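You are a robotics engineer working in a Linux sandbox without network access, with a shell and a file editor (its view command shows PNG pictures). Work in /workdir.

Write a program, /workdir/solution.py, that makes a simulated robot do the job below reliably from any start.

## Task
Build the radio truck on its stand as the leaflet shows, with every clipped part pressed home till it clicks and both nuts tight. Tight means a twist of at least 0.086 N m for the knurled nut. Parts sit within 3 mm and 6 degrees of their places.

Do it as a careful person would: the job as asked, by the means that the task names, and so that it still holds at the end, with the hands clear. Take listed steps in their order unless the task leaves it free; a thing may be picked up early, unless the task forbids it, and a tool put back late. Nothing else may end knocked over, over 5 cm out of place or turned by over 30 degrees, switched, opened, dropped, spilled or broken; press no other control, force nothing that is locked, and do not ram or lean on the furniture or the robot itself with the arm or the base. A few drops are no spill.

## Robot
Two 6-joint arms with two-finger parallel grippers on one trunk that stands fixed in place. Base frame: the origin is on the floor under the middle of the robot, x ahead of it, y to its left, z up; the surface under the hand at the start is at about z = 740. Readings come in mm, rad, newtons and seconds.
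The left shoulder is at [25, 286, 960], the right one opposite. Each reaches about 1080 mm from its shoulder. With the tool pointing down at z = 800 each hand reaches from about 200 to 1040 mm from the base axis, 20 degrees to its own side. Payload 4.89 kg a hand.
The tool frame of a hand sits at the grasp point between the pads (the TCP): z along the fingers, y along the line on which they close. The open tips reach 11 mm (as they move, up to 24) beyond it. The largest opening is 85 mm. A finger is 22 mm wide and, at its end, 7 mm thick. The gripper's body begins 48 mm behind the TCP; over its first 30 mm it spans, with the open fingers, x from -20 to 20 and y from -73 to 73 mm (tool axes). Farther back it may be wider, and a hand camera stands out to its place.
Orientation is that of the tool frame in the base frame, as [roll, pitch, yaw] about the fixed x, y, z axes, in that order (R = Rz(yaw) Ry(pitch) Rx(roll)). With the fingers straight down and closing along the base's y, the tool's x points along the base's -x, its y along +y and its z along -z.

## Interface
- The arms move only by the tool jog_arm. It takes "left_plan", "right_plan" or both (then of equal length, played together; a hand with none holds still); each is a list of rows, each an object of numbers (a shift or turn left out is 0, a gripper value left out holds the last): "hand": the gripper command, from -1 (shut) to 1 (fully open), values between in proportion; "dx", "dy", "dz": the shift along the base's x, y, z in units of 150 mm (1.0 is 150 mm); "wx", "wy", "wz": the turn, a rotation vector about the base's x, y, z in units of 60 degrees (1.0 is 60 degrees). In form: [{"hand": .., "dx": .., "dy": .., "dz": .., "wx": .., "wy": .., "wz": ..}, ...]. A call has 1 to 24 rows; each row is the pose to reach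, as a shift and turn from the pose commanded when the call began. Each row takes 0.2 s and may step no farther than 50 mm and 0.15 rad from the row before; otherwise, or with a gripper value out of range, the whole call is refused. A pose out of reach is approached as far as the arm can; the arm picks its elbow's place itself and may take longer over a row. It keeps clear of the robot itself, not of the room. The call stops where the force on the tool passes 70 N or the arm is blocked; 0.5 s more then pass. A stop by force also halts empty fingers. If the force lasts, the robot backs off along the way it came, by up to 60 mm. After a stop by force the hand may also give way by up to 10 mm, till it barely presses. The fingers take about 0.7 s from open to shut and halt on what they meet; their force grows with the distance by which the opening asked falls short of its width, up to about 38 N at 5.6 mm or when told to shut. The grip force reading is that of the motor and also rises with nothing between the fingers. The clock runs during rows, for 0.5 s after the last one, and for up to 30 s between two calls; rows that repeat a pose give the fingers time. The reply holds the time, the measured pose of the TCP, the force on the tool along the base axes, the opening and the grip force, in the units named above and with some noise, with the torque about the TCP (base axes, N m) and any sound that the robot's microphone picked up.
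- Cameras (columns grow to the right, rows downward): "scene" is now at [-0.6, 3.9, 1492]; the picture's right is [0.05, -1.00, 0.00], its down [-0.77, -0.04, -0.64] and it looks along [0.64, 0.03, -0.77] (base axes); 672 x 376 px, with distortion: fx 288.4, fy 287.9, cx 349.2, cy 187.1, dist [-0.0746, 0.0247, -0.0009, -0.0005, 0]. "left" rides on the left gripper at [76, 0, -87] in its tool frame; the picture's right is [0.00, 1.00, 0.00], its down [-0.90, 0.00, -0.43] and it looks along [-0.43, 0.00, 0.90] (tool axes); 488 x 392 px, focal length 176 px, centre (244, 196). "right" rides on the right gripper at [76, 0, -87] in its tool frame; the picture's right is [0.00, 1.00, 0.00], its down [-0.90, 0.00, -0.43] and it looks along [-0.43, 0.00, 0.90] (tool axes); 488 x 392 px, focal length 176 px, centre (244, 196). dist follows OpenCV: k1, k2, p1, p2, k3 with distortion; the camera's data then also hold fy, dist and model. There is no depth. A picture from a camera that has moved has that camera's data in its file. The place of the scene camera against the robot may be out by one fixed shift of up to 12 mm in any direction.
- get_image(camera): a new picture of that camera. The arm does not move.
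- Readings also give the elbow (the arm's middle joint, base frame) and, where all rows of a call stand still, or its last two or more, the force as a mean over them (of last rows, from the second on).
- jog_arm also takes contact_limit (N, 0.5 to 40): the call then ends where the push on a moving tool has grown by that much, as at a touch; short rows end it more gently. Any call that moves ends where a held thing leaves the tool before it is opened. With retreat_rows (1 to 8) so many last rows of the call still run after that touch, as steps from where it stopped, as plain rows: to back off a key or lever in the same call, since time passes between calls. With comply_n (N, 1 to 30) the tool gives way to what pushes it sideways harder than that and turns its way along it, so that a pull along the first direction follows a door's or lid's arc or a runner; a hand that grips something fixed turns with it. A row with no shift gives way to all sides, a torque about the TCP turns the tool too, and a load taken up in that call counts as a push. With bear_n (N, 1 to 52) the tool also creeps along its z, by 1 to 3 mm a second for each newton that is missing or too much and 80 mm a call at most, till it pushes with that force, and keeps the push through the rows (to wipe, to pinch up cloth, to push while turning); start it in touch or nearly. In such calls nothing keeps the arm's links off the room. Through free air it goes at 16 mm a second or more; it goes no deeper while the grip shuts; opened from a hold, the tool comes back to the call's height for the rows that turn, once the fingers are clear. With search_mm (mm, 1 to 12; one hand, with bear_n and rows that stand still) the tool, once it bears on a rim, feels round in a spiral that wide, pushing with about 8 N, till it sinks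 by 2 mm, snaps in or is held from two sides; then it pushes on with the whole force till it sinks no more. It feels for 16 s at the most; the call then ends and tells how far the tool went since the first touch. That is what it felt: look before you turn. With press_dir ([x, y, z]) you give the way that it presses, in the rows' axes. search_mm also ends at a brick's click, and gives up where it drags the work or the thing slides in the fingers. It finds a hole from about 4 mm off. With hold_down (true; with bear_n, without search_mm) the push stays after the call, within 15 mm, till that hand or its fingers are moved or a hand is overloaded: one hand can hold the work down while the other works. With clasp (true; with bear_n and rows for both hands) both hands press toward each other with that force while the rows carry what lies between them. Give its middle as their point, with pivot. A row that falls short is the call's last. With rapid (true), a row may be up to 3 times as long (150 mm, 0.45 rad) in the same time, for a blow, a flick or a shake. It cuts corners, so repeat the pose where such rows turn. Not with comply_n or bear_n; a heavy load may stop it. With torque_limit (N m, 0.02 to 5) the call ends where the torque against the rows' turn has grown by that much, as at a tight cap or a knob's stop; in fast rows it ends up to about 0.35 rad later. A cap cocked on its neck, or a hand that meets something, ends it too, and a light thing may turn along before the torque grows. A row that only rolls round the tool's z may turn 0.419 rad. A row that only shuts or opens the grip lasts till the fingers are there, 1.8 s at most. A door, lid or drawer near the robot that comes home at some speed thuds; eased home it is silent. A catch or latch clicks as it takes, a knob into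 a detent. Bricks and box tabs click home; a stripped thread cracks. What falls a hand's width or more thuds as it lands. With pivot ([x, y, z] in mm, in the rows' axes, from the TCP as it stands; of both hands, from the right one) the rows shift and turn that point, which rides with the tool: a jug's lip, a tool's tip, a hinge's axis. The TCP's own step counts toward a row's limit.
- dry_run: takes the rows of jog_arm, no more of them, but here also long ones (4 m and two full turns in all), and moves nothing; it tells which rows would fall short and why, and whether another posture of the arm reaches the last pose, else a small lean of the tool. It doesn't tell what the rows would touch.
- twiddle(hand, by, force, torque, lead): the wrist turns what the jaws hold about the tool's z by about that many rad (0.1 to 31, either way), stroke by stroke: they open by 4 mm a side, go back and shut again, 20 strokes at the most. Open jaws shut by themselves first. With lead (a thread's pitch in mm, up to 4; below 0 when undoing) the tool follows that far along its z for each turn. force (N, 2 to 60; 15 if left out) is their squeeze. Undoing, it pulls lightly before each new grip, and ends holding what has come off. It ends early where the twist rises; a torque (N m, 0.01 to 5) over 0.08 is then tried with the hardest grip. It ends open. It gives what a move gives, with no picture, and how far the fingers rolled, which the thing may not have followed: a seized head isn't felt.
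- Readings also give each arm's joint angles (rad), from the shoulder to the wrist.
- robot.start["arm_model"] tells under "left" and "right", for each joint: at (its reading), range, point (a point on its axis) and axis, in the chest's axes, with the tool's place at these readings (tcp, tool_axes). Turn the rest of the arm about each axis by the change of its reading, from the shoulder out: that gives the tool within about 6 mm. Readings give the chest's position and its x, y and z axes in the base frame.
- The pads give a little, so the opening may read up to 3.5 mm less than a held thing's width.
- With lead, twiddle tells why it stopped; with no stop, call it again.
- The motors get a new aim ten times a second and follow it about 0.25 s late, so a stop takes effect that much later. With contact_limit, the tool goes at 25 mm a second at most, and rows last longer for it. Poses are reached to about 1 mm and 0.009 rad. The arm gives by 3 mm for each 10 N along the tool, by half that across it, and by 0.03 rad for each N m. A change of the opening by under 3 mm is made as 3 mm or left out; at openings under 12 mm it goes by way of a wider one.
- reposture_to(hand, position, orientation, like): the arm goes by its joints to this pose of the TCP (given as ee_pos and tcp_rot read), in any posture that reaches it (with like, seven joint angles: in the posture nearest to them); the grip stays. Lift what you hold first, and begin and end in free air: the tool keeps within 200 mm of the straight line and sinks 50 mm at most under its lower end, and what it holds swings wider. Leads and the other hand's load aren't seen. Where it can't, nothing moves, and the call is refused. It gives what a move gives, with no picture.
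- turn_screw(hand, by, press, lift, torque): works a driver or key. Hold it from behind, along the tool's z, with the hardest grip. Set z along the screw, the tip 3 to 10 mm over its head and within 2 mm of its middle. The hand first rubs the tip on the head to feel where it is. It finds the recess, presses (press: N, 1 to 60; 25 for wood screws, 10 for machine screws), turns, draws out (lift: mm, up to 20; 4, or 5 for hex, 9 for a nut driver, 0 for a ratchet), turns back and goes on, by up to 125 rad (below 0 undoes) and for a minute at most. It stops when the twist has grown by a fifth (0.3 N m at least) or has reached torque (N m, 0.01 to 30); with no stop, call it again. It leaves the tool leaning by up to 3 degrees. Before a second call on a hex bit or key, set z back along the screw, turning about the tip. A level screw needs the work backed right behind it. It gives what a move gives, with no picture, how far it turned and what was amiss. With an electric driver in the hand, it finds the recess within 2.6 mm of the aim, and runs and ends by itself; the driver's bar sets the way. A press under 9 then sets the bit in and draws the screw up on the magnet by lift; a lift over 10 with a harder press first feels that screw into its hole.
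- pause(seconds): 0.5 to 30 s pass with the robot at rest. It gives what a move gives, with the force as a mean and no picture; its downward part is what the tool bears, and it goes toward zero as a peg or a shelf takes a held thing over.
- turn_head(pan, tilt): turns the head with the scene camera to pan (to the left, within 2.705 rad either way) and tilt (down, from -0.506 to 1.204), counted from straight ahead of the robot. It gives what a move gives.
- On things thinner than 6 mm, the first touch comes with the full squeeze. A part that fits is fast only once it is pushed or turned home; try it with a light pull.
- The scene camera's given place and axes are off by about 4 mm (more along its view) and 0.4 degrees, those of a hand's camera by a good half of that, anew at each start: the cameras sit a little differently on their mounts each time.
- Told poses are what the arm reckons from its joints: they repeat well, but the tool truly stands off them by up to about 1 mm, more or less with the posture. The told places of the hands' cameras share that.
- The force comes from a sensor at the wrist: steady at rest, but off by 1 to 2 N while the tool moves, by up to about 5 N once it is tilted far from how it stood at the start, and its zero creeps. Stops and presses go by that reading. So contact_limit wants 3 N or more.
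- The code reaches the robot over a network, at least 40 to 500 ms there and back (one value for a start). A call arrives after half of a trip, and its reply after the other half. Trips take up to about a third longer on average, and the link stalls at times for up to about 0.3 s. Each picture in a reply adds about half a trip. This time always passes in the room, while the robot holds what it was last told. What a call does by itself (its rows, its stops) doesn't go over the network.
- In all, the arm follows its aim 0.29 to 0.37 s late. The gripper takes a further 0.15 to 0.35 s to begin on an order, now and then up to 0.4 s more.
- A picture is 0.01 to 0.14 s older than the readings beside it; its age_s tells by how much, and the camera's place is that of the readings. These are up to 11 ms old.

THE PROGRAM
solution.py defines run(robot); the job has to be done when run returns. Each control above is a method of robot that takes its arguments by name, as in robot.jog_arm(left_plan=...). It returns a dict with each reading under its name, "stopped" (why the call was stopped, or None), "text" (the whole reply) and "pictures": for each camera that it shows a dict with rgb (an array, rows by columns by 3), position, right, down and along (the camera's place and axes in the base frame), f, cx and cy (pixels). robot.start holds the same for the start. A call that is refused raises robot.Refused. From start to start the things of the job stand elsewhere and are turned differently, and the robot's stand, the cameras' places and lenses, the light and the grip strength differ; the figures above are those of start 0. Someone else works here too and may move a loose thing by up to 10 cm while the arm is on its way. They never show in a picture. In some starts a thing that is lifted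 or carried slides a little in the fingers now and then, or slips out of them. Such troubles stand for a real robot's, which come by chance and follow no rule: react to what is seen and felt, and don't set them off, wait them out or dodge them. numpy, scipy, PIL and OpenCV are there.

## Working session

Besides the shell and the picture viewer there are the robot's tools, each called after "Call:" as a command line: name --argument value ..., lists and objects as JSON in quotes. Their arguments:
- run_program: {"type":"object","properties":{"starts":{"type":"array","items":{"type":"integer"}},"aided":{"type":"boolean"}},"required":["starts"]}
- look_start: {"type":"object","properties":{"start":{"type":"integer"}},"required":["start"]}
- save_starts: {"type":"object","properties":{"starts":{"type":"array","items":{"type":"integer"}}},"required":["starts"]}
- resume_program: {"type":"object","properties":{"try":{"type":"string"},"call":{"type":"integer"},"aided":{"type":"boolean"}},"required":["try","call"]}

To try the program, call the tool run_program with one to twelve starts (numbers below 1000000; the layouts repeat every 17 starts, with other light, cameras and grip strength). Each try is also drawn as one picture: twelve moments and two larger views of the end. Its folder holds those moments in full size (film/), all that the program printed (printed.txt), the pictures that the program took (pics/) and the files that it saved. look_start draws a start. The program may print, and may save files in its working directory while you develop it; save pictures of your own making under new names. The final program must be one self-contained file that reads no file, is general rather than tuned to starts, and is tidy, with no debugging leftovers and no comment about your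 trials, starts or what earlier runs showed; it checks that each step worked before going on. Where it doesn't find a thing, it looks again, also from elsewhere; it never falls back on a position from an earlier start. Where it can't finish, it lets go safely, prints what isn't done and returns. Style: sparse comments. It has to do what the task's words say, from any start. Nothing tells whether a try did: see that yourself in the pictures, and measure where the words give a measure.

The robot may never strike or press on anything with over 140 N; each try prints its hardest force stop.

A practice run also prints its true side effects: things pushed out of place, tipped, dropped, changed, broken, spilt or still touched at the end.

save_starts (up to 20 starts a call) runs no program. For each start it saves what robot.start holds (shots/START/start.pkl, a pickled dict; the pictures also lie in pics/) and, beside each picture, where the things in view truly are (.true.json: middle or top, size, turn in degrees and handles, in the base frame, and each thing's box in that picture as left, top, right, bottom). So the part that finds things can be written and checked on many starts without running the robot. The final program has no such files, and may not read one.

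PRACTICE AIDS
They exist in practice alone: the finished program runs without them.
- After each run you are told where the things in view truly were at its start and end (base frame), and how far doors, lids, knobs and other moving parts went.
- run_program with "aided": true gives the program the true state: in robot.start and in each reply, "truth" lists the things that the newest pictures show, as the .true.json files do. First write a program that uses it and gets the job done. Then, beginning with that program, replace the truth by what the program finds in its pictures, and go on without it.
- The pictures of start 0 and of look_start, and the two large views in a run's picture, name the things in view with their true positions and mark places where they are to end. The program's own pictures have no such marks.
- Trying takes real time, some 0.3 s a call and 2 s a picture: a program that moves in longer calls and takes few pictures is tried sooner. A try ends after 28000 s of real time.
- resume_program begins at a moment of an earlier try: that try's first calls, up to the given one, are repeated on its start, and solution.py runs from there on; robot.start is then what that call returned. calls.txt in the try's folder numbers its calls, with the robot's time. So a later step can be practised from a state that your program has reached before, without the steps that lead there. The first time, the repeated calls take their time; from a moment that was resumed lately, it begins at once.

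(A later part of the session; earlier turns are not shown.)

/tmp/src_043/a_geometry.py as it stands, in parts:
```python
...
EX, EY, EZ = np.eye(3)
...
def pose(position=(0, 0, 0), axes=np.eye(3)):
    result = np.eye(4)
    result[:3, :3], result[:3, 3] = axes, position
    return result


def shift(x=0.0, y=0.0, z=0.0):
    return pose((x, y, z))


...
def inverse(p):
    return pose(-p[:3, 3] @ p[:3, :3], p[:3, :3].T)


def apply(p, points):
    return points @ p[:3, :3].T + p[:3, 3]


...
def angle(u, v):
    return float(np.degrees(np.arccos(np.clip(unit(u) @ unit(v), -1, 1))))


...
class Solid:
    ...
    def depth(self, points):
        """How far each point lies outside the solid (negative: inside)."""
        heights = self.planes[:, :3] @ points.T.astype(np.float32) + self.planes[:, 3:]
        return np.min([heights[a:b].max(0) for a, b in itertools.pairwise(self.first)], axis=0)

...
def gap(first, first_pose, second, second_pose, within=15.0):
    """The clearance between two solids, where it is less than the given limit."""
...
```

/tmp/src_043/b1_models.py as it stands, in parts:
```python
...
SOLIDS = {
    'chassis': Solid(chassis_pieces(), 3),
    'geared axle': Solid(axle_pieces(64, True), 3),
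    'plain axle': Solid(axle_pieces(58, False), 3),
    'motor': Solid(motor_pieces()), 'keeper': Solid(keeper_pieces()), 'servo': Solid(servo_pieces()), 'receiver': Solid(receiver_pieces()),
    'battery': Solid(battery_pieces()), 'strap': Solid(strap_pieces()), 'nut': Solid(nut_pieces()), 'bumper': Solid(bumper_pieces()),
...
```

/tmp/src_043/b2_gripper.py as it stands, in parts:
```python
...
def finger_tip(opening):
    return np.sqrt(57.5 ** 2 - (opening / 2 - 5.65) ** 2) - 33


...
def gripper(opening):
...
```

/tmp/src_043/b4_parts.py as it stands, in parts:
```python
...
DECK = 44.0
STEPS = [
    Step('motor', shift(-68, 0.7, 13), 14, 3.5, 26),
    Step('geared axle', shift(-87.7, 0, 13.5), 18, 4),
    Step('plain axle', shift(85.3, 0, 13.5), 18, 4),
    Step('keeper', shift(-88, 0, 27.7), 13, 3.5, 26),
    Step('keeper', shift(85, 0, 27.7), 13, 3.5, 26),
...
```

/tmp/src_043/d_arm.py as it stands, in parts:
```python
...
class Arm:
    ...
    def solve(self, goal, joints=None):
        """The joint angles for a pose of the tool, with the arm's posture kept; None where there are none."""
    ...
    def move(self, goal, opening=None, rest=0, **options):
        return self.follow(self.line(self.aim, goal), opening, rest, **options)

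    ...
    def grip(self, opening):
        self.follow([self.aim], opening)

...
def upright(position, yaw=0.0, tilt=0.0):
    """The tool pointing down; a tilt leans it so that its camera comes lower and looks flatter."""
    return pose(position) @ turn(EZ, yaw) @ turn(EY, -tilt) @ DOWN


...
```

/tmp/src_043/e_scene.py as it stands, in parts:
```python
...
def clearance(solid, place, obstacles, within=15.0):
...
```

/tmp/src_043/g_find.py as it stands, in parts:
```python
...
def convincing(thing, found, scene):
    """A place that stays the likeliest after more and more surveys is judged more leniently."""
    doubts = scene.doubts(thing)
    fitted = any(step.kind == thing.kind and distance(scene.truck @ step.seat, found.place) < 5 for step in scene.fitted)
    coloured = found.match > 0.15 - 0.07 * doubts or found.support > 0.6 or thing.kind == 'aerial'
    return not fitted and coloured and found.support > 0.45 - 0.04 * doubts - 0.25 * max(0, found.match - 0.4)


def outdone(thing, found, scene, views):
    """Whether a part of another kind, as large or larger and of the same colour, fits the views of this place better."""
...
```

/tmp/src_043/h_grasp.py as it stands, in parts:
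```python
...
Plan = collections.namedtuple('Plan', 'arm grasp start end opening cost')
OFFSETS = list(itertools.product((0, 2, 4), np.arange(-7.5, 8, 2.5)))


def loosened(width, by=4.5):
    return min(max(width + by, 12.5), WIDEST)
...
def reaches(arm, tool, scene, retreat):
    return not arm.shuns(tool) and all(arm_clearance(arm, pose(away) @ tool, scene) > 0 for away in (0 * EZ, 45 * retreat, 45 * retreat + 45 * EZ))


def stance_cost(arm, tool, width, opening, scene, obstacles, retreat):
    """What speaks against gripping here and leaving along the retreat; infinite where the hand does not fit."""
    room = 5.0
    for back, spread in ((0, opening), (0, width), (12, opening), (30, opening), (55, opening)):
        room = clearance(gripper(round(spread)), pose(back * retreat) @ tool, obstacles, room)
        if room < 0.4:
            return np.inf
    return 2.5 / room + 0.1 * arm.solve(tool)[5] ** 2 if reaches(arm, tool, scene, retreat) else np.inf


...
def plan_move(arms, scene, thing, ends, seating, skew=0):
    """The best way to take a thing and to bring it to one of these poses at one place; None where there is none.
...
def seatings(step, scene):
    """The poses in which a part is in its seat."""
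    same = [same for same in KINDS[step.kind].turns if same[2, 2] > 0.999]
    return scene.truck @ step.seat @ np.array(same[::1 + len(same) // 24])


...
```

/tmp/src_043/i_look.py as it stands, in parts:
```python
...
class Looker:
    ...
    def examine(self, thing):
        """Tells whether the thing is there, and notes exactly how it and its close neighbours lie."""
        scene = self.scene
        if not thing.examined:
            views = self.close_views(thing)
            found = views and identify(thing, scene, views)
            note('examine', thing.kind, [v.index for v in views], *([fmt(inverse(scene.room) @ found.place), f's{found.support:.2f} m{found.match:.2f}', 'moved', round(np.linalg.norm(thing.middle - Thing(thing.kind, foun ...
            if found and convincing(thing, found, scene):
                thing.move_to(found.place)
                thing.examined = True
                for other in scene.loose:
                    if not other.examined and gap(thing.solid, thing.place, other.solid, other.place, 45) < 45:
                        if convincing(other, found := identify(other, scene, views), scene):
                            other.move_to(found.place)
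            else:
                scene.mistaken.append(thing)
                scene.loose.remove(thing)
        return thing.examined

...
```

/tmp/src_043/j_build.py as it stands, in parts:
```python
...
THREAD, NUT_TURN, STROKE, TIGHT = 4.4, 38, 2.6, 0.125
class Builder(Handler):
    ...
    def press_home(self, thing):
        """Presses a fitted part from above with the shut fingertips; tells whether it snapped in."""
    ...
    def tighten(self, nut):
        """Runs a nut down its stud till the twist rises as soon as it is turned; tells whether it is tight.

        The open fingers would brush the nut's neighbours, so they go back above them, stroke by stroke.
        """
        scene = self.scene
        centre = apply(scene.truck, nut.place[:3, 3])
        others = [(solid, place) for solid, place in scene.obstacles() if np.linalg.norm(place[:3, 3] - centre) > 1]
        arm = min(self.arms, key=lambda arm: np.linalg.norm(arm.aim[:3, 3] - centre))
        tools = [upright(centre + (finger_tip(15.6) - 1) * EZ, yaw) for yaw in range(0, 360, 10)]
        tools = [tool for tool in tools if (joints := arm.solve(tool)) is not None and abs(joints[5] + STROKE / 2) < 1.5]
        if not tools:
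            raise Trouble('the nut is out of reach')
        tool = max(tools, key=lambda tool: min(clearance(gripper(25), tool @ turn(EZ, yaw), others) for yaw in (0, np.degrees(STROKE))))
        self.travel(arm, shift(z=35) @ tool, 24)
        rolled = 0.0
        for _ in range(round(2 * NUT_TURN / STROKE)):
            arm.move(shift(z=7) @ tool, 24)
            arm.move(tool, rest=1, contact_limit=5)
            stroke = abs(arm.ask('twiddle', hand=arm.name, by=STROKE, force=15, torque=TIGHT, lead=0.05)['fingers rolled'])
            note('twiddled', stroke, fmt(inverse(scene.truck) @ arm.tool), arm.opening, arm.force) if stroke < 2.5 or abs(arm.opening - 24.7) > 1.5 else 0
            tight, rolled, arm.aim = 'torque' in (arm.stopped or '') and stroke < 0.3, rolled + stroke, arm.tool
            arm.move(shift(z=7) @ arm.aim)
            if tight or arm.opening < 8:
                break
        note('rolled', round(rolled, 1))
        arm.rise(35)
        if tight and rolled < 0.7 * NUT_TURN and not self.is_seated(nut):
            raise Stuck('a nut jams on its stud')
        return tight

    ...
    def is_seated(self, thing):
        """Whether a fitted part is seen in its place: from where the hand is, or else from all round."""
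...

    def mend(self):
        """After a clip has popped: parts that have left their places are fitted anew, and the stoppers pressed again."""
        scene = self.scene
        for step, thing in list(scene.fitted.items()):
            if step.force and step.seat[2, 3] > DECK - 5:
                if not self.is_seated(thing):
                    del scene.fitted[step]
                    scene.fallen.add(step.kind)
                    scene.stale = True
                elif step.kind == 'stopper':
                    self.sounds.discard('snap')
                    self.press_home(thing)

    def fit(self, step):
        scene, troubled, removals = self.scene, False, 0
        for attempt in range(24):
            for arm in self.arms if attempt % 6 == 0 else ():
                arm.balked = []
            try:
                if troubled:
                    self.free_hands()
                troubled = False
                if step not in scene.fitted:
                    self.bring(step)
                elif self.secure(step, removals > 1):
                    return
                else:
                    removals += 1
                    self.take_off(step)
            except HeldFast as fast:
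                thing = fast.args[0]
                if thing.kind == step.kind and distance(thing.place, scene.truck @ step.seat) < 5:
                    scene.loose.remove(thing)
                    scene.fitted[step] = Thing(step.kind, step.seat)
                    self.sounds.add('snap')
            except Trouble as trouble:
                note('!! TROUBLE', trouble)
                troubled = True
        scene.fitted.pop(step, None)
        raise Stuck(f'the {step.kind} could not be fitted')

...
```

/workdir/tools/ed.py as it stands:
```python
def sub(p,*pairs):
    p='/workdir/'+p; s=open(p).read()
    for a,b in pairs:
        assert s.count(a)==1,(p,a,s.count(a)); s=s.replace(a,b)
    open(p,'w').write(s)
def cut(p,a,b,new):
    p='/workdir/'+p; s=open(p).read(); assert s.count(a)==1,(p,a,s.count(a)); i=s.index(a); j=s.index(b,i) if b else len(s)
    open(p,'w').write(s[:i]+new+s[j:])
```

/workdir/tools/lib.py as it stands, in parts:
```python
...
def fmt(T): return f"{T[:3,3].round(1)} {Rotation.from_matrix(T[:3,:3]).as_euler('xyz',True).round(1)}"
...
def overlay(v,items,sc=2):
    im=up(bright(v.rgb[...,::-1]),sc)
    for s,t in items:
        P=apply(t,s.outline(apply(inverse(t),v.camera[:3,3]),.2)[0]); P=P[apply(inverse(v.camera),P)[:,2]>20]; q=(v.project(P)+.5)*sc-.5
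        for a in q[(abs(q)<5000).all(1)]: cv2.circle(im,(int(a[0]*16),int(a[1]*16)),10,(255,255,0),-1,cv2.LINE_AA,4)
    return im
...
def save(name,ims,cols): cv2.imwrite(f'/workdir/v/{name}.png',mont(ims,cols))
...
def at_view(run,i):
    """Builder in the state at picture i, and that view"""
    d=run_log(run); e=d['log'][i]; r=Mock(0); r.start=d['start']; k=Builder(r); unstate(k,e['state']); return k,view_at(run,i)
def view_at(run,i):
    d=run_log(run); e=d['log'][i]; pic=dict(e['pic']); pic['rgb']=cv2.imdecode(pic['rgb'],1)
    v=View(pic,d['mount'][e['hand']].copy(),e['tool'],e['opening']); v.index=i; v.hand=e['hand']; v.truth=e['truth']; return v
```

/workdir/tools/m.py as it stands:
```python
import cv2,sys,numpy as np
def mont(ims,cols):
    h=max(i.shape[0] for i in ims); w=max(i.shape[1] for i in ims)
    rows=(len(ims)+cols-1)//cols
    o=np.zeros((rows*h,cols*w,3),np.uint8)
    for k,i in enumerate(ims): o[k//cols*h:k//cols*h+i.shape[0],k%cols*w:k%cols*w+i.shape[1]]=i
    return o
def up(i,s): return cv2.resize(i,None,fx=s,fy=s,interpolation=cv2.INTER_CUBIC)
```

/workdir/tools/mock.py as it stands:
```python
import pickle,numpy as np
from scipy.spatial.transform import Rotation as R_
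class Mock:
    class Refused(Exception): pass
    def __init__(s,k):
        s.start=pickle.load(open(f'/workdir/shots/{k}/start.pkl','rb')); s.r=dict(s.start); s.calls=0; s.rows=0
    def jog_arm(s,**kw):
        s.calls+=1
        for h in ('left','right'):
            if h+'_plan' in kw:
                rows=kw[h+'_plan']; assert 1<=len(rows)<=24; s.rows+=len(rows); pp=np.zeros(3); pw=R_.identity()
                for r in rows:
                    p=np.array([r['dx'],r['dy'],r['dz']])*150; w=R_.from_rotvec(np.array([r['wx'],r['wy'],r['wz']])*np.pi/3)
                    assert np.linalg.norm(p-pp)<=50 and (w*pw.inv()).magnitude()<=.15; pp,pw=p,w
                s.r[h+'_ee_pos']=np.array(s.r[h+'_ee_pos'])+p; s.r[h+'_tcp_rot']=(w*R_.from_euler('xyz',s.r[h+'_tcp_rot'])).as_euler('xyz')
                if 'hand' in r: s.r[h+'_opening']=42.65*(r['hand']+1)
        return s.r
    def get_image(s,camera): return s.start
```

```bash
cd /workdir; cat /tmp/plan.py; grep -n "aerial" runs/043_start131/notes.txt | head -20; grep -n "TROUBLE\|!!" runs/043_start131/notes.txt
```

```text
exec(open('/tmp/id.py').read().split("if __name__")[0])
from mock import Mock
res=pickle.load(open('/tmp/id.pkl','rb'))
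def world(n):
    d,st,sc=setup(n); r=Mock(0); r.start=st['start']; k=Builder(r); k.scene=sc
    find_leaflet(sc,views_of(d,load(rundir(n)+'/cp_stock.pkl')['survey'],d['mount']))
    for t in sc.loose:
        for x in res:
            if x['n']==n and x['kind']==t.kind and np.linalg.norm(Thing(t.kind,x['fits'][0][0]).middle-t.middle)<20 and x['fits'][0][2]>.45: t.place=x['fits'][0][0]
    if n==7:
        t=[t for t in sc.loose if t.kind=='stopper']; g=[x['fits'][0][0] for x in res if x['n']==7 and x['kind']=='stopper' and x['fits'][0][2]>.53]
        for a,b in zip(t,g): a.place=b
    return k
def tl(T): return round(angle(T[:3,2],-EZ))
def job(n):
    k=world(n); sc=k.scene; out=[f'{n}:']
    def put(t,why):
        t0=time.time(); p=plan_put_down(k.arms,sc,t); dt=time.time()-t0
        if p is None: out.append(f'!!NO-PUT {t.kind}({dt:.0f}s)'); return False
        out.append(f"{why}-{t.kind}[{angle(t.place[:3,2],EZ):.0f}>{angle(p.end[:3,2],EZ):.0f} c{p.cost:.0f}"+(f" {dt:.0f}s]" if dt>8 else "]"))
        t.place=p.end.copy(); t.place[2,3]-=apply(t.place,t.solid.corners)[:,2].min()-sc.floor(t.middle); return True
    for step in STEPS:
        for t in in_the_way(step,sc): put(t,'clr')
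        for i in range(5):
            t=max((t for t in sc.loose if t.kind==step.kind),key=lambda t:t.place[2,2]); t0=time.time()
            p=plan_move(k.arms,sc,t,seatings(step,sc),True); dt=time.time()-t0
            if dt>8: out.append(f'({step.kind} {dt:.0f}s)')
            if p or not put(t,'trn'): break
        if not p: out.append(f'!!FAIL {step.kind}')
        elif p.cost>7.5: out.append(f'{step.kind}:c{p.cost:.0f},t{tl(p.start@p.grasp.tool)}/{tl(p.end@p.grasp.tool)}')
        sc.loose.remove(t); sc.fitted[step]=Thing(step.kind,step.seat)
    return ' '.join(out)
if __name__=='__main__':
    import multiprocessing as mp
    with mp.Pool(2) as p:
        for s in p.imap(job,[int(a) for a in sys.argv[1:]] or range(17)): print(s,flush=True)
4:[98] standing aerial 0.63
5:[98] SURVEY 2 30 [('aerial', [255, 17, 36]), ('body', [307, 109, 4]), ('geared axle', [-322, 74, 3]), ('plain axle', [-106, 107, 4]), ('spoiler', [341, -147, -13]), ('battery', [-437, 81, -17]), ('keeper', [-430, -101, -15]), ('keeper', [39, -185, -29]), ('bumper', [327, -17, -18]), ('bumper', [39, 117, -18]), ('servo', [-461, 27, -29]), ('receiver', [-79, -142, -32]), ('motor', [-144, -182, -29]), ('strap', [18, -123, -20]), ('lamp bar', [206, -180, -34]), ('nut', [96, -72, -20]), ('nut', [-81, -46, -19]), ('stopper', [137, -50, -20]), ('stopper', [252, -9, -20])]
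50:[320] standing aerial 0.61
51:[320] SURVEY 59 87 [('aerial', [255, 17, 36]), ('body', [308, 109, 5]), ('plain axle', [-106, 105, 2]), ('spoiler', [339, -146, -10]), ('battery', [-436, 81, -17]), ('keeper', [-430, -102, -15]), ('keeper', [39, -185, -29]), ('bumper', [327, -17, -18]), ('bumper', [38, 117, -18]), ('servo', [-463, 28, -28]), ('receiver', [-78, -142, -30]), ('strap', [18, -124, -19]), ('lamp bar', [206, -181, -34]), ('nut', [228, -67, -20]), ('nut', [-144, -186, -34]), ('stopper', [69, -58, -20]), ('stopper', [250, -9, -20])]
278:[957] ======== checkpoint 16 aerial cpu 224
279:[966] examine aerial [182, 183, 184] [244.6 17.9 98. ] [180. 0. 0.5] s0.12 m-0.98 moved 11.9
281:[1055] standing aerial 0.1
282:[1055] SURVEY 185 213 [('spoiler', [339, -148, -8]), ('lamp bar', [206, -181, -34]), ('aerial', [233, -65, -23])]
283:[1066] examine aerial [214, 215, 216] [214.5 -125. -20.4] [95. -80.7 158.1] s0.85 m0.79 moved 1.7
284:[1066] -- mount aerial right [-21.9 0. 34.3] [180. 45. 180.] 8.2 17.1
288:[1081] held 218 aerial [-0.1 0.1 0. -0.1 0.1 0.1] s0.80 l59 [0.7 0.9] first 0.00
47:[220] !! TROUBLE the stopper has been moved
```

```bash
cd /workdir; tools/py - <<'E'
from ed import *
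sub('src/i_look.py',("if found and convincing(thing, found, scene):","if found and convincing(thing, found, scene) and not outdone(thing, found, scene, views):"))
sub('src/h_grasp.py',("""    room = 5.0
    for back, spread in ((0, opening), (0, width), (12, opening), (30, opening), (55, opening)):
        room = clearance(gripper(round(spread)), pose(back * retreat) @ tool, obstacles, room)
        if room < 0.4:
            return np.inf
    return 2.5 / room + 0.1 * arm.solve(tool)[5] ** 2 if reaches(arm, tool, scene, retreat) else np.inf
""","""    room, berth, aerial = 5.0, AERIAL_BERTH, [(solid, place) for solid, place in obstacles if solid is SOLIDS['aerial']]
    for back, spread in ((0, opening), (0, width), (12, opening), (30, opening), (55, opening)):
        hand = gripper(round(spread)), pose(back * retreat) @ tool
        room, berth = clearance(*hand, obstacles, room), clearance(*hand, aerial, berth)
        if room < 0.4:
            return np.inf
    cost = 2.5 / room + 0.6 * (AERIAL_BERTH - berth)
    return cost + 0.1 * arm.solve(tool)[5] ** 2 if reaches(arm, tool, scene, retreat) else np.inf
"""),("""OFFSETS = list(itertools.product((0, 2, 4), np.arange(-7.5, 8, 2.5)))
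""","""OFFSETS = list(itertools.product((0, 2, 4), np.arange(-7.5, 8, 2.5)))
# The aerial stands loosely in its holder and may lean, so the hand keeps this far from it where it can.
AERIAL_BERTH = 14.0
"""))
sub('src/j_build.py',("""        tools = [upright(centre + (finger_tip(15.6) - 1) * EZ, yaw) for yaw in range(0, 360, 10)]
""","""        tools = [upright(centre + (finger_tip(15.6) + 1.7) * EZ, yaw) for yaw in range(0, 360, 10)]
"""),("""            arm.move(shift(z=7) @ tool, 24)
            arm.move(tool, rest=1, contact_limit=5)
""","""            arm.move(shift(z=7) @ tool, 24)
            arm.move(shift(z=2.5 * max(0, 1 - rolled / NUT_TURN)) @ tool, rest=1, contact_limit=5)
"""),("""            arm.move(shift(z=7) @ arm.aim)
            if tight or arm.opening < 8:
                break
""","""            missed = arm.opening < 8
            if arm.opening < 20:
                arm.grip(24)
            arm.move(shift(z=7) @ arm.aim)
            if tight or missed:
                break
"""),("""        The open fingers would brush the nut's neighbours, so they go back above them, stroke by stroke.
""","""        The open fingers would brush the nut's neighbours, so they take it by its upper end and go back above them, stroke by stroke.
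"""))
cut('src/j_build.py','    def mend(self):','    def fit(self, step):','''    def mend(self):
        """After a clip has popped: the clipped parts within reach are pressed again, or fitted anew if they have left their places."""
        scene = self.scene
        level = DECK - 5 if any(step.kind == 'body' for step in scene.fitted) else 0
        for step, thing in list(scene.fitted.items()):
            if step.force and step.seat[2, 3] > level and step.kind != 'motor':
                self.sounds.discard('snap')
                if self.is_seated(thing):
                    self.press_home(thing)
                else:
                    del scene.fitted[step]
                    scene.fallen.add(step.kind)
                    scene.stale = True

''')
E
sed -n 240,262p runs/043_start131/notes.txt | cut -c1-200; cat tools/lib.py
```

```text
[877] truck [0.6 -0.1 -0. 0. 0. 0.4] s0.55 l62
[879] touch [0.2 -0.1 11.6] [-0.2 -0.1 5.1]
[880] > jog_arm {'bear_n': 8, 'search_mm': 3} stopped in row 5 (right hand): it sank and bears again, or is held from two sides | the right tool went since the first touch: [-1.3, -1.3, -10.4]
[880] SEARCHED [-0.8 -1.5 1. ] [0.2 -1.5 1.1]
[884] seated body 171 [-0.7 0.2 0.2 -0.2 -0.1 -0.9] s0.51 l407 set()
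[884] ======== checkpoint 14 stopper cpu 209
[893] examine stopper [172, 173, 174] [251.2 -9.8 -19.7] [0. -0. -84.1] s0.74 m0.55 moved 0.4
[893] -- mount stopper right [-8. 0. 22.1] [180. -15. 0.] 14 7.7
[897] hover 175 [0.8 -1.5 -0. 0. 0. -0. ] s0.48 l18 [0.8 0.2]
[900] gripped 13.9 14 [0.6 0. -0.2] [-3.4 0.9 0.5]
[903] > jog_arm {}  | heard: thud
[905] held 176 stopper [0.1 -0. 0.2 0. 0.6 0. ] s0.54 l16 [-0.1 0.2] first 0.13
[905] truck [-1.4 0.2 0. -0. 0. -0.9] s0.65 l313
[907] touch [0.8 0.1 9.2] [-0.7 -1.6 5.9]
[908] > jog_arm {'bear_n': 8, 'search_mm': 3} stopped in row 5 (right hand): it sank and bears again, or is held from two sides | the right tool went since the first touch: [-1.8, 1.7, -8.2]
[908] SEARCHED [-1.2 2. 0.9] [0.3 -0.7 2. ]
[909] borne 11 [-100.8 3.1 73.5] [-179.9 -14.3 -149.8] [-1. -1.7 10.1]
[916] fingertips [0.1 0.1 1.6] [0.5 -1.5 2. ]
[917] borne 12 [-106.2 0.1 82.8] [-179.7 -0.1 -60. ] [-1.1 -3. 13. ]
[918] borne 16 [-106.4 0.2 82.7] [-179.7 -0. -60. ] [-1.4 -3.2 15. ]
[919] borne 20 [-106. 0.1 82.5] [-179.9 0. -59.9] [-2.1 -1.8 19.7]
[920] > jog_arm {'bear_n': 24}  | heard: snap
[920] borne 24 [-106.4 -0. 81.4] [-179.9 0.1 -59.9] [-2.8 -2.8 22.9]
import sys,pickle,glob,time,os; sys.path.insert(0,'/workdir/tools')
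from m import *
for f in sorted(glob.glob('/workdir/src/[a-y]*.py')): exec(compile(open(f).read(),f,'exec'))
def note(*a): pass
np.set_printoptions(precision=2,suppress=True,linewidth=170)
def P6(p,yaw=0,pitch=0,roll=0): return pose(p,Rotation.from_euler('xyz',[roll,pitch,yaw],True).as_matrix())
def fmt(T): return f"{T[:3,3].round(1)} {Rotation.from_matrix(T[:3,:3]).as_euler('xyz',True).round(1)}"
def bright(im): return np.clip(255*(im/255*240/max(30,np.percentile(im,99)))**.7,0,255).astype(np.uint8)
def show(S,T,v,size=None,px=300,centre=None,dots=True,extra=()):
    size=size or S.radius*2.4; c=apply(T,S.middle if centre is None else np.array(centre,float)); o=v.camera[:3,3]; d=c-o; r=np.linalg.norm(d); d/=r
    ex=unit(np.cross(d,EZ)); ey=np.cross(d,ex)
    uu,vv=np.meshgrid(np.arange(px),np.arange(px))
    m=v.project(c+(ex*(uu[...,None]-px/2)+ey*(vv[...,None]-px/2))*size/px).astype(np.float32)
    im=bright(cv2.remap(v.rgb[...,::-1],m,None,cv2.INTER_CUBIC))
    for (s,t),col in zip(([(S,T)] if dots else [])+list(extra),[(255,255,0)]+[(255,0,255)]*30):
        P=apply(t,s.outline(apply(inverse(t),o),.2)[0])-o
        q=np.c_[P@ex,P@ey]/(P@d)[:,None]*r*px/size+px/2
        for a in q[(abs(q)<5000).all(1)]: cv2.circle(im,(int(a[0]*16),int(a[1]*16)),16,col,-1,cv2.LINE_AA,4)
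    return im
def overlay(v,items,sc=2):
    im=up(bright(v.rgb[...,::-1]),sc)
    for s,t in items:
        P=apply(t,s.outline(apply(inverse(t),v.camera[:3,3]),.2)[0]); P=P[apply(inverse(v.camera),P)[:,2]>20]; q=(v.project(P)+.5)*sc-.5
        for a in q[(abs(q)<5000).all(1)]: cv2.circle(im,(int(a[0]*16),int(a[1]*16)),10,(255,255,0),-1,cv2.LINE_AA,4)
    return im
def tool_of(s,h): return pose(s[h+'_ee_pos'],Rotation.from_euler('xyz',s[h+'_tcp_rot']).as_matrix())
def save(name,ims,cols): cv2.imwrite(f'/workdir/v/{name}.png',mont(ims,cols))
def load(path):
    d=pickle.load(open(path if path.endswith('.pkl') else path+'/log.pkl','rb')); return d
def views_of(d,idx,mounts):
    out=[]
    for i in idx:
        e=d['log'][i]; v=View(e['pic'],mounts[e['hand']],e['tool'],e['opening']); v.index=i; out.append(v)
    return out
def ortho(views,T,xr,yr,z,sc=6,grid=10):
    X,Y=np.meshgrid(np.arange(xr[0],xr[1],1/sc),np.arange(yr[1],yr[0],-1/sc)); P=apply(T,np.stack([X,Y,np.full_like(X,z)],-1))
    tot=0;w=1e-6
    for v in views:
        q=v.project(P).astype(np.float32); im=cv2.remap(v.rgb[...,::-1].astype(np.float32),q,None,cv2.INTER_CUBIC); f=cv2.remap(v.free,q,None,cv2.INTER_NEAREST)[...,None]*(100/np.linalg.norm(P-v.camera[:3,3],axis=-1,keepdims=True))**3
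        tot=tot+np.log(im.clip(0)+10)*f; w=w+f
    im=tot/w; im=im-cv2.GaussianBlur(im,(0,0),15*sc).mean(2,keepdims=True); im=np.clip(140+170*im,0,255).astype(np.uint8)
    for x in range(-(-xr[0]//grid)*grid,xr[1],grid):
        cv2.putText(im,str(x),(int((x-xr[0])*sc)-8,10),0,.35,(0,0,255),1)
        for y in range(-(-yr[0]//grid)*grid,yr[1],grid): cv2.circle(im,(int((x-xr[0])*sc),int((yr[1]-y)*sc)),1,(0,0,255),-1)
    for y in range(-(-yr[0]//grid)*grid,yr[1],grid): cv2.putText(im,str(y),(0,int((yr[1]-y)*sc)+3),0,.35,(0,0,255),1)
    return im
exec(open('/workdir/dev/rec.py').read().replace("NOTES = open('notes.txt', 'w')","").split("class Proxy")[0].replace("def note","def _note"))
exec('def _t'+open('/workdir/dev/rec.py').read().split('def _t')[1])
from mock import Mock
@functools.cache
def run_log(run): return load(glob.glob(f'/workdir/runs/{run}')[0])
def at_view(run,i):
    """Builder in the state at picture i, and that view"""
    d=run_log(run); e=d['log'][i]; r=Mock(0); r.start=d['start']; k=Builder(r); unstate(k,e['state']); return k,view_at(run,i)
def view_at(run,i):
    d=run_log(run); e=d['log'][i]; pic=dict(e['pic']); pic['rgb']=cv2.imdecode(pic['rgb'],1)
    v=View(pic,d['mount'][e['hand']].copy(),e['tool'],e['opening']); v.index=i; v.hand=e['hand']; v.truth=e['truth']; return v
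```

```bash
cd /workdir; tools/py - <<'E'
from lib import *
k,v=at_view('043_start131',175); sc=k.scene
t=min((t for t in sc.loose if t.kind=='stopper'),key=lambda t:np.linalg.norm(apply(inverse(sc.room),t.middle)[:2]-(251,-9)))
a=[t for t in sc.loose if t.kind=='aerial'][0]
t0=time.time(); p=plan_move(k.arms,sc,t,seatings(STEPS[14],sc),True)
tool=p.start@p.grasp.tool
print(time.time()-t0,p.arm.name,p.cost,fmt(inverse(sc.room)@tool),angle(tool[:3,2],-EZ),p.opening,[round(gap(gripper(round(p.opening)),tool@shift(z=-b),a.solid,a.place,40),1) for b in (0,12,30,55)])
print('old',fmt(inverse(sc.room)@v.tool),[round(gap(gripper(28),v.tool@shift(z=40-b),a.solid,a.place,40),1) for b in (0,12,30,55)])
E
(timeout 570 tools/py /tmp/plan.py 2>&1 | cut -c1-400)
```

```text
4.786076545715332 right 12.139276931705266 [249.8 -18.2   4.4] [180.  -15.   80.9] 14.999945217894092 28 [8.0, 15.1, 18.6, 26.0]
old [248.2 -27.7  40.7] [179.6 -15.1  81. ] [5.9, 14.9, 18.2, 25.3]
0: clr-keeper[0>0 c2] clr-nut[0>0 c3] clr-stopper[0>0 c2] bumper:c8,t15/15 trn-lamp bar[90>18 c11]
1: clr-receiver[0>0 c1] clr-stopper[0>0 c2] clr-stopper[0>0 c4] clr-strap[0>0 c2] trn-keeper[17>0 c5] trn-servo[90>10 c9]
2: clr-strap[0>0 c2] keeper:c8,t27/22 trn-receiver[90>90 c4] trn-receiver[90>26 c5] trn-receiver[26>0 c3] trn-servo[90>10 c10] servo:c8,t18/15 trn-bumper[90>21 c7]
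3: clr-nut[0>0 c2] clr-stopper[0>0 c4] trn-servo[90>10 c11] (bumper 17s) bumper:c16,t23/23
4: clr-receiver[0>0 c2] clr-strap[0>0 c3] clr-stopper[0>0 c2] clr-lamp bar[0>0 c2] trn-servo[90>90 c3] trn-servo[90>10 c9]
5: clr-nut[0>0 c2] clr-stopper[0>0 c2] trn-servo[90>90 c3] trn-servo[90>10 c9] aerial:c8,t23/22 spoiler:c8,t39/7
6: clr-servo[90>10 c9] clr-stopper[0>0 c4] clr-strap[0>0 c2] clr-lamp bar[0>0 c3] trn-keeper[180>137 c6] trn-keeper[137>72 c8] trn-keeper[72>7 c8] (bumper 39s) trn-bumper[0>0 c1]
7: clr-strap[0>0 c2] clr-bumper[0>0 c1] trn-receiver[90>20 c8] trn-servo[90>10 c9] trn-spoiler[55>0 c7]
8: clr-strap[0>0 c2] clr-bumper[0>0 c2] trn-keeper[56>7 c7] trn-servo[90>17 c14] battery:c9,t0/0
9: motor:c8,t0/0 clr-bumper[0>0 c2] clr-lamp bar[0>0 c6] trn-receiver[0>0 c3] trn-servo[90>10 c13]
10: trn-motor[90>27 c7] clr-strap[0>0 c3] trn-servo[90>10 c9] trn-bumper[1>0 c11] (bumper 10s) trn-bumper[1>0 c4]
11: trn-motor[0>0 c3] clr-strap[0>0 c2] trn-servo[90>90 c5] trn-servo[90>90 c3] trn-servo[90>10 c9] trn-bumper[0>0 c9] (bumper 10s) bumper:c9,t0/0
12: clr-nut[0>0 c3] clr-nut[0>0 c2] clr-stopper[0>0 c2] trn-receiver[0>0 c6] trn-servo[131>100 c9] trn-servo[100>10 c10] stopper:c11,t15/15
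13: motor:c10,t7/7 clr-strap[0>0 c2] clr-stopper[0>0 c2] clr-stopper[0>0 c2] clr-lamp bar[0>0 c5] trn-receiver[0>0 c4] trn-servo[90>10 c9]
14: clr-bumper[0>0 c2] clr-strap[0>0 c6] trn-servo[68>10 c12] trn-battery[0>0 c4] trn-stopper[90>3 c18]
15: clr-strap[0>0 c2] clr-spoiler[0>0 c2] trn-servo[90>10 c9] trn-battery[3>0 c7] trn-bumper[17>0 c4] clr-lamp bar[0>0 c7] clr-stopper[0>0 c5]
16: (motor 9s) trn-motor[0>0 c4] clr-keeper[14>0 c2] clr-receiver[0>0 c2] trn-keeper[55>7 c8] trn-servo[90>10 c9]
```

```bash
cd /workdir; tools/py - <<'E'
from lib import *
k,v=at_view('043_start131',175); sc=k.scene
a=[t for t in sc.loose if t.kind=='aerial'][0]
tool=v.tool@shift(z=40)
print(v.truth and [ (t['name'],t.get('middle'),t.get('top')) for t in v.truth if 'aerial' in t['name'] or 'anten' in t['name']], a.middle)
for op in (28,14):
  g=gripper(op)
  for h in range(0,126,10):
    p=apply(inverse(tool),apply(a.place,np.array([0,0,h+5.])))
    print(op,h+5,p.round(0),g.depth(p[None]).round(1))
ims=[]
for i in (172,173,174,175):
    w=view_at('043_start131',i); ims.append(overlay(w,[(a.solid,a.place)],2))
save('a',ims,2)
E
```

```text
[] [ 700.7 -165.8  817.3]
28 5 [28.  1. 31.] [16.7]
28 15 [30.  1. 22.] [19.3]
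28 25 [33.  1. 12.] [21.9]
28 35 [36.  1.  2.] [24.5]
28 45 [38.  1. -7.] [21.1]
28 55 [ 41.   1. -17.] [23.7]
28 65 [ 43.   1. -26.] [26.3]
28 75 [ 46.   1. -36.] [28.9]
28 85 [ 49.   1. -46.] [31.5]
28 95 [ 51.   1. -55.] [34.1]
28 105 [ 54.   1. -65.] [26.1]
28 115 [ 56.   1. -75.] [16.2]
28 125 [ 59.   1. -84.] [6.4]
14 5 [28.  1. 31.] [16.7]
14 15 [30.  1. 22.] [19.3]
14 25 [33.  1. 12.] [21.9]
14 35 [36.  1.  2.] [19.8]
14 45 [38.  1. -7.] [21.1]
14 55 [ 41.   1. -17.] [23.7]
14 65 [ 43.   1. -26.] [26.3]
14 75 [ 46.   1. -36.] [28.9]
14 85 [ 49.   1. -46.] [31.5]
14 95 [ 51.   1. -55.] [34.1]
14 105 [ 54.   1. -65.] [26.1]
14 115 [ 56.   1. -75.] [16.2]
14 125 [ 59.   1. -84.] [6.4]
```

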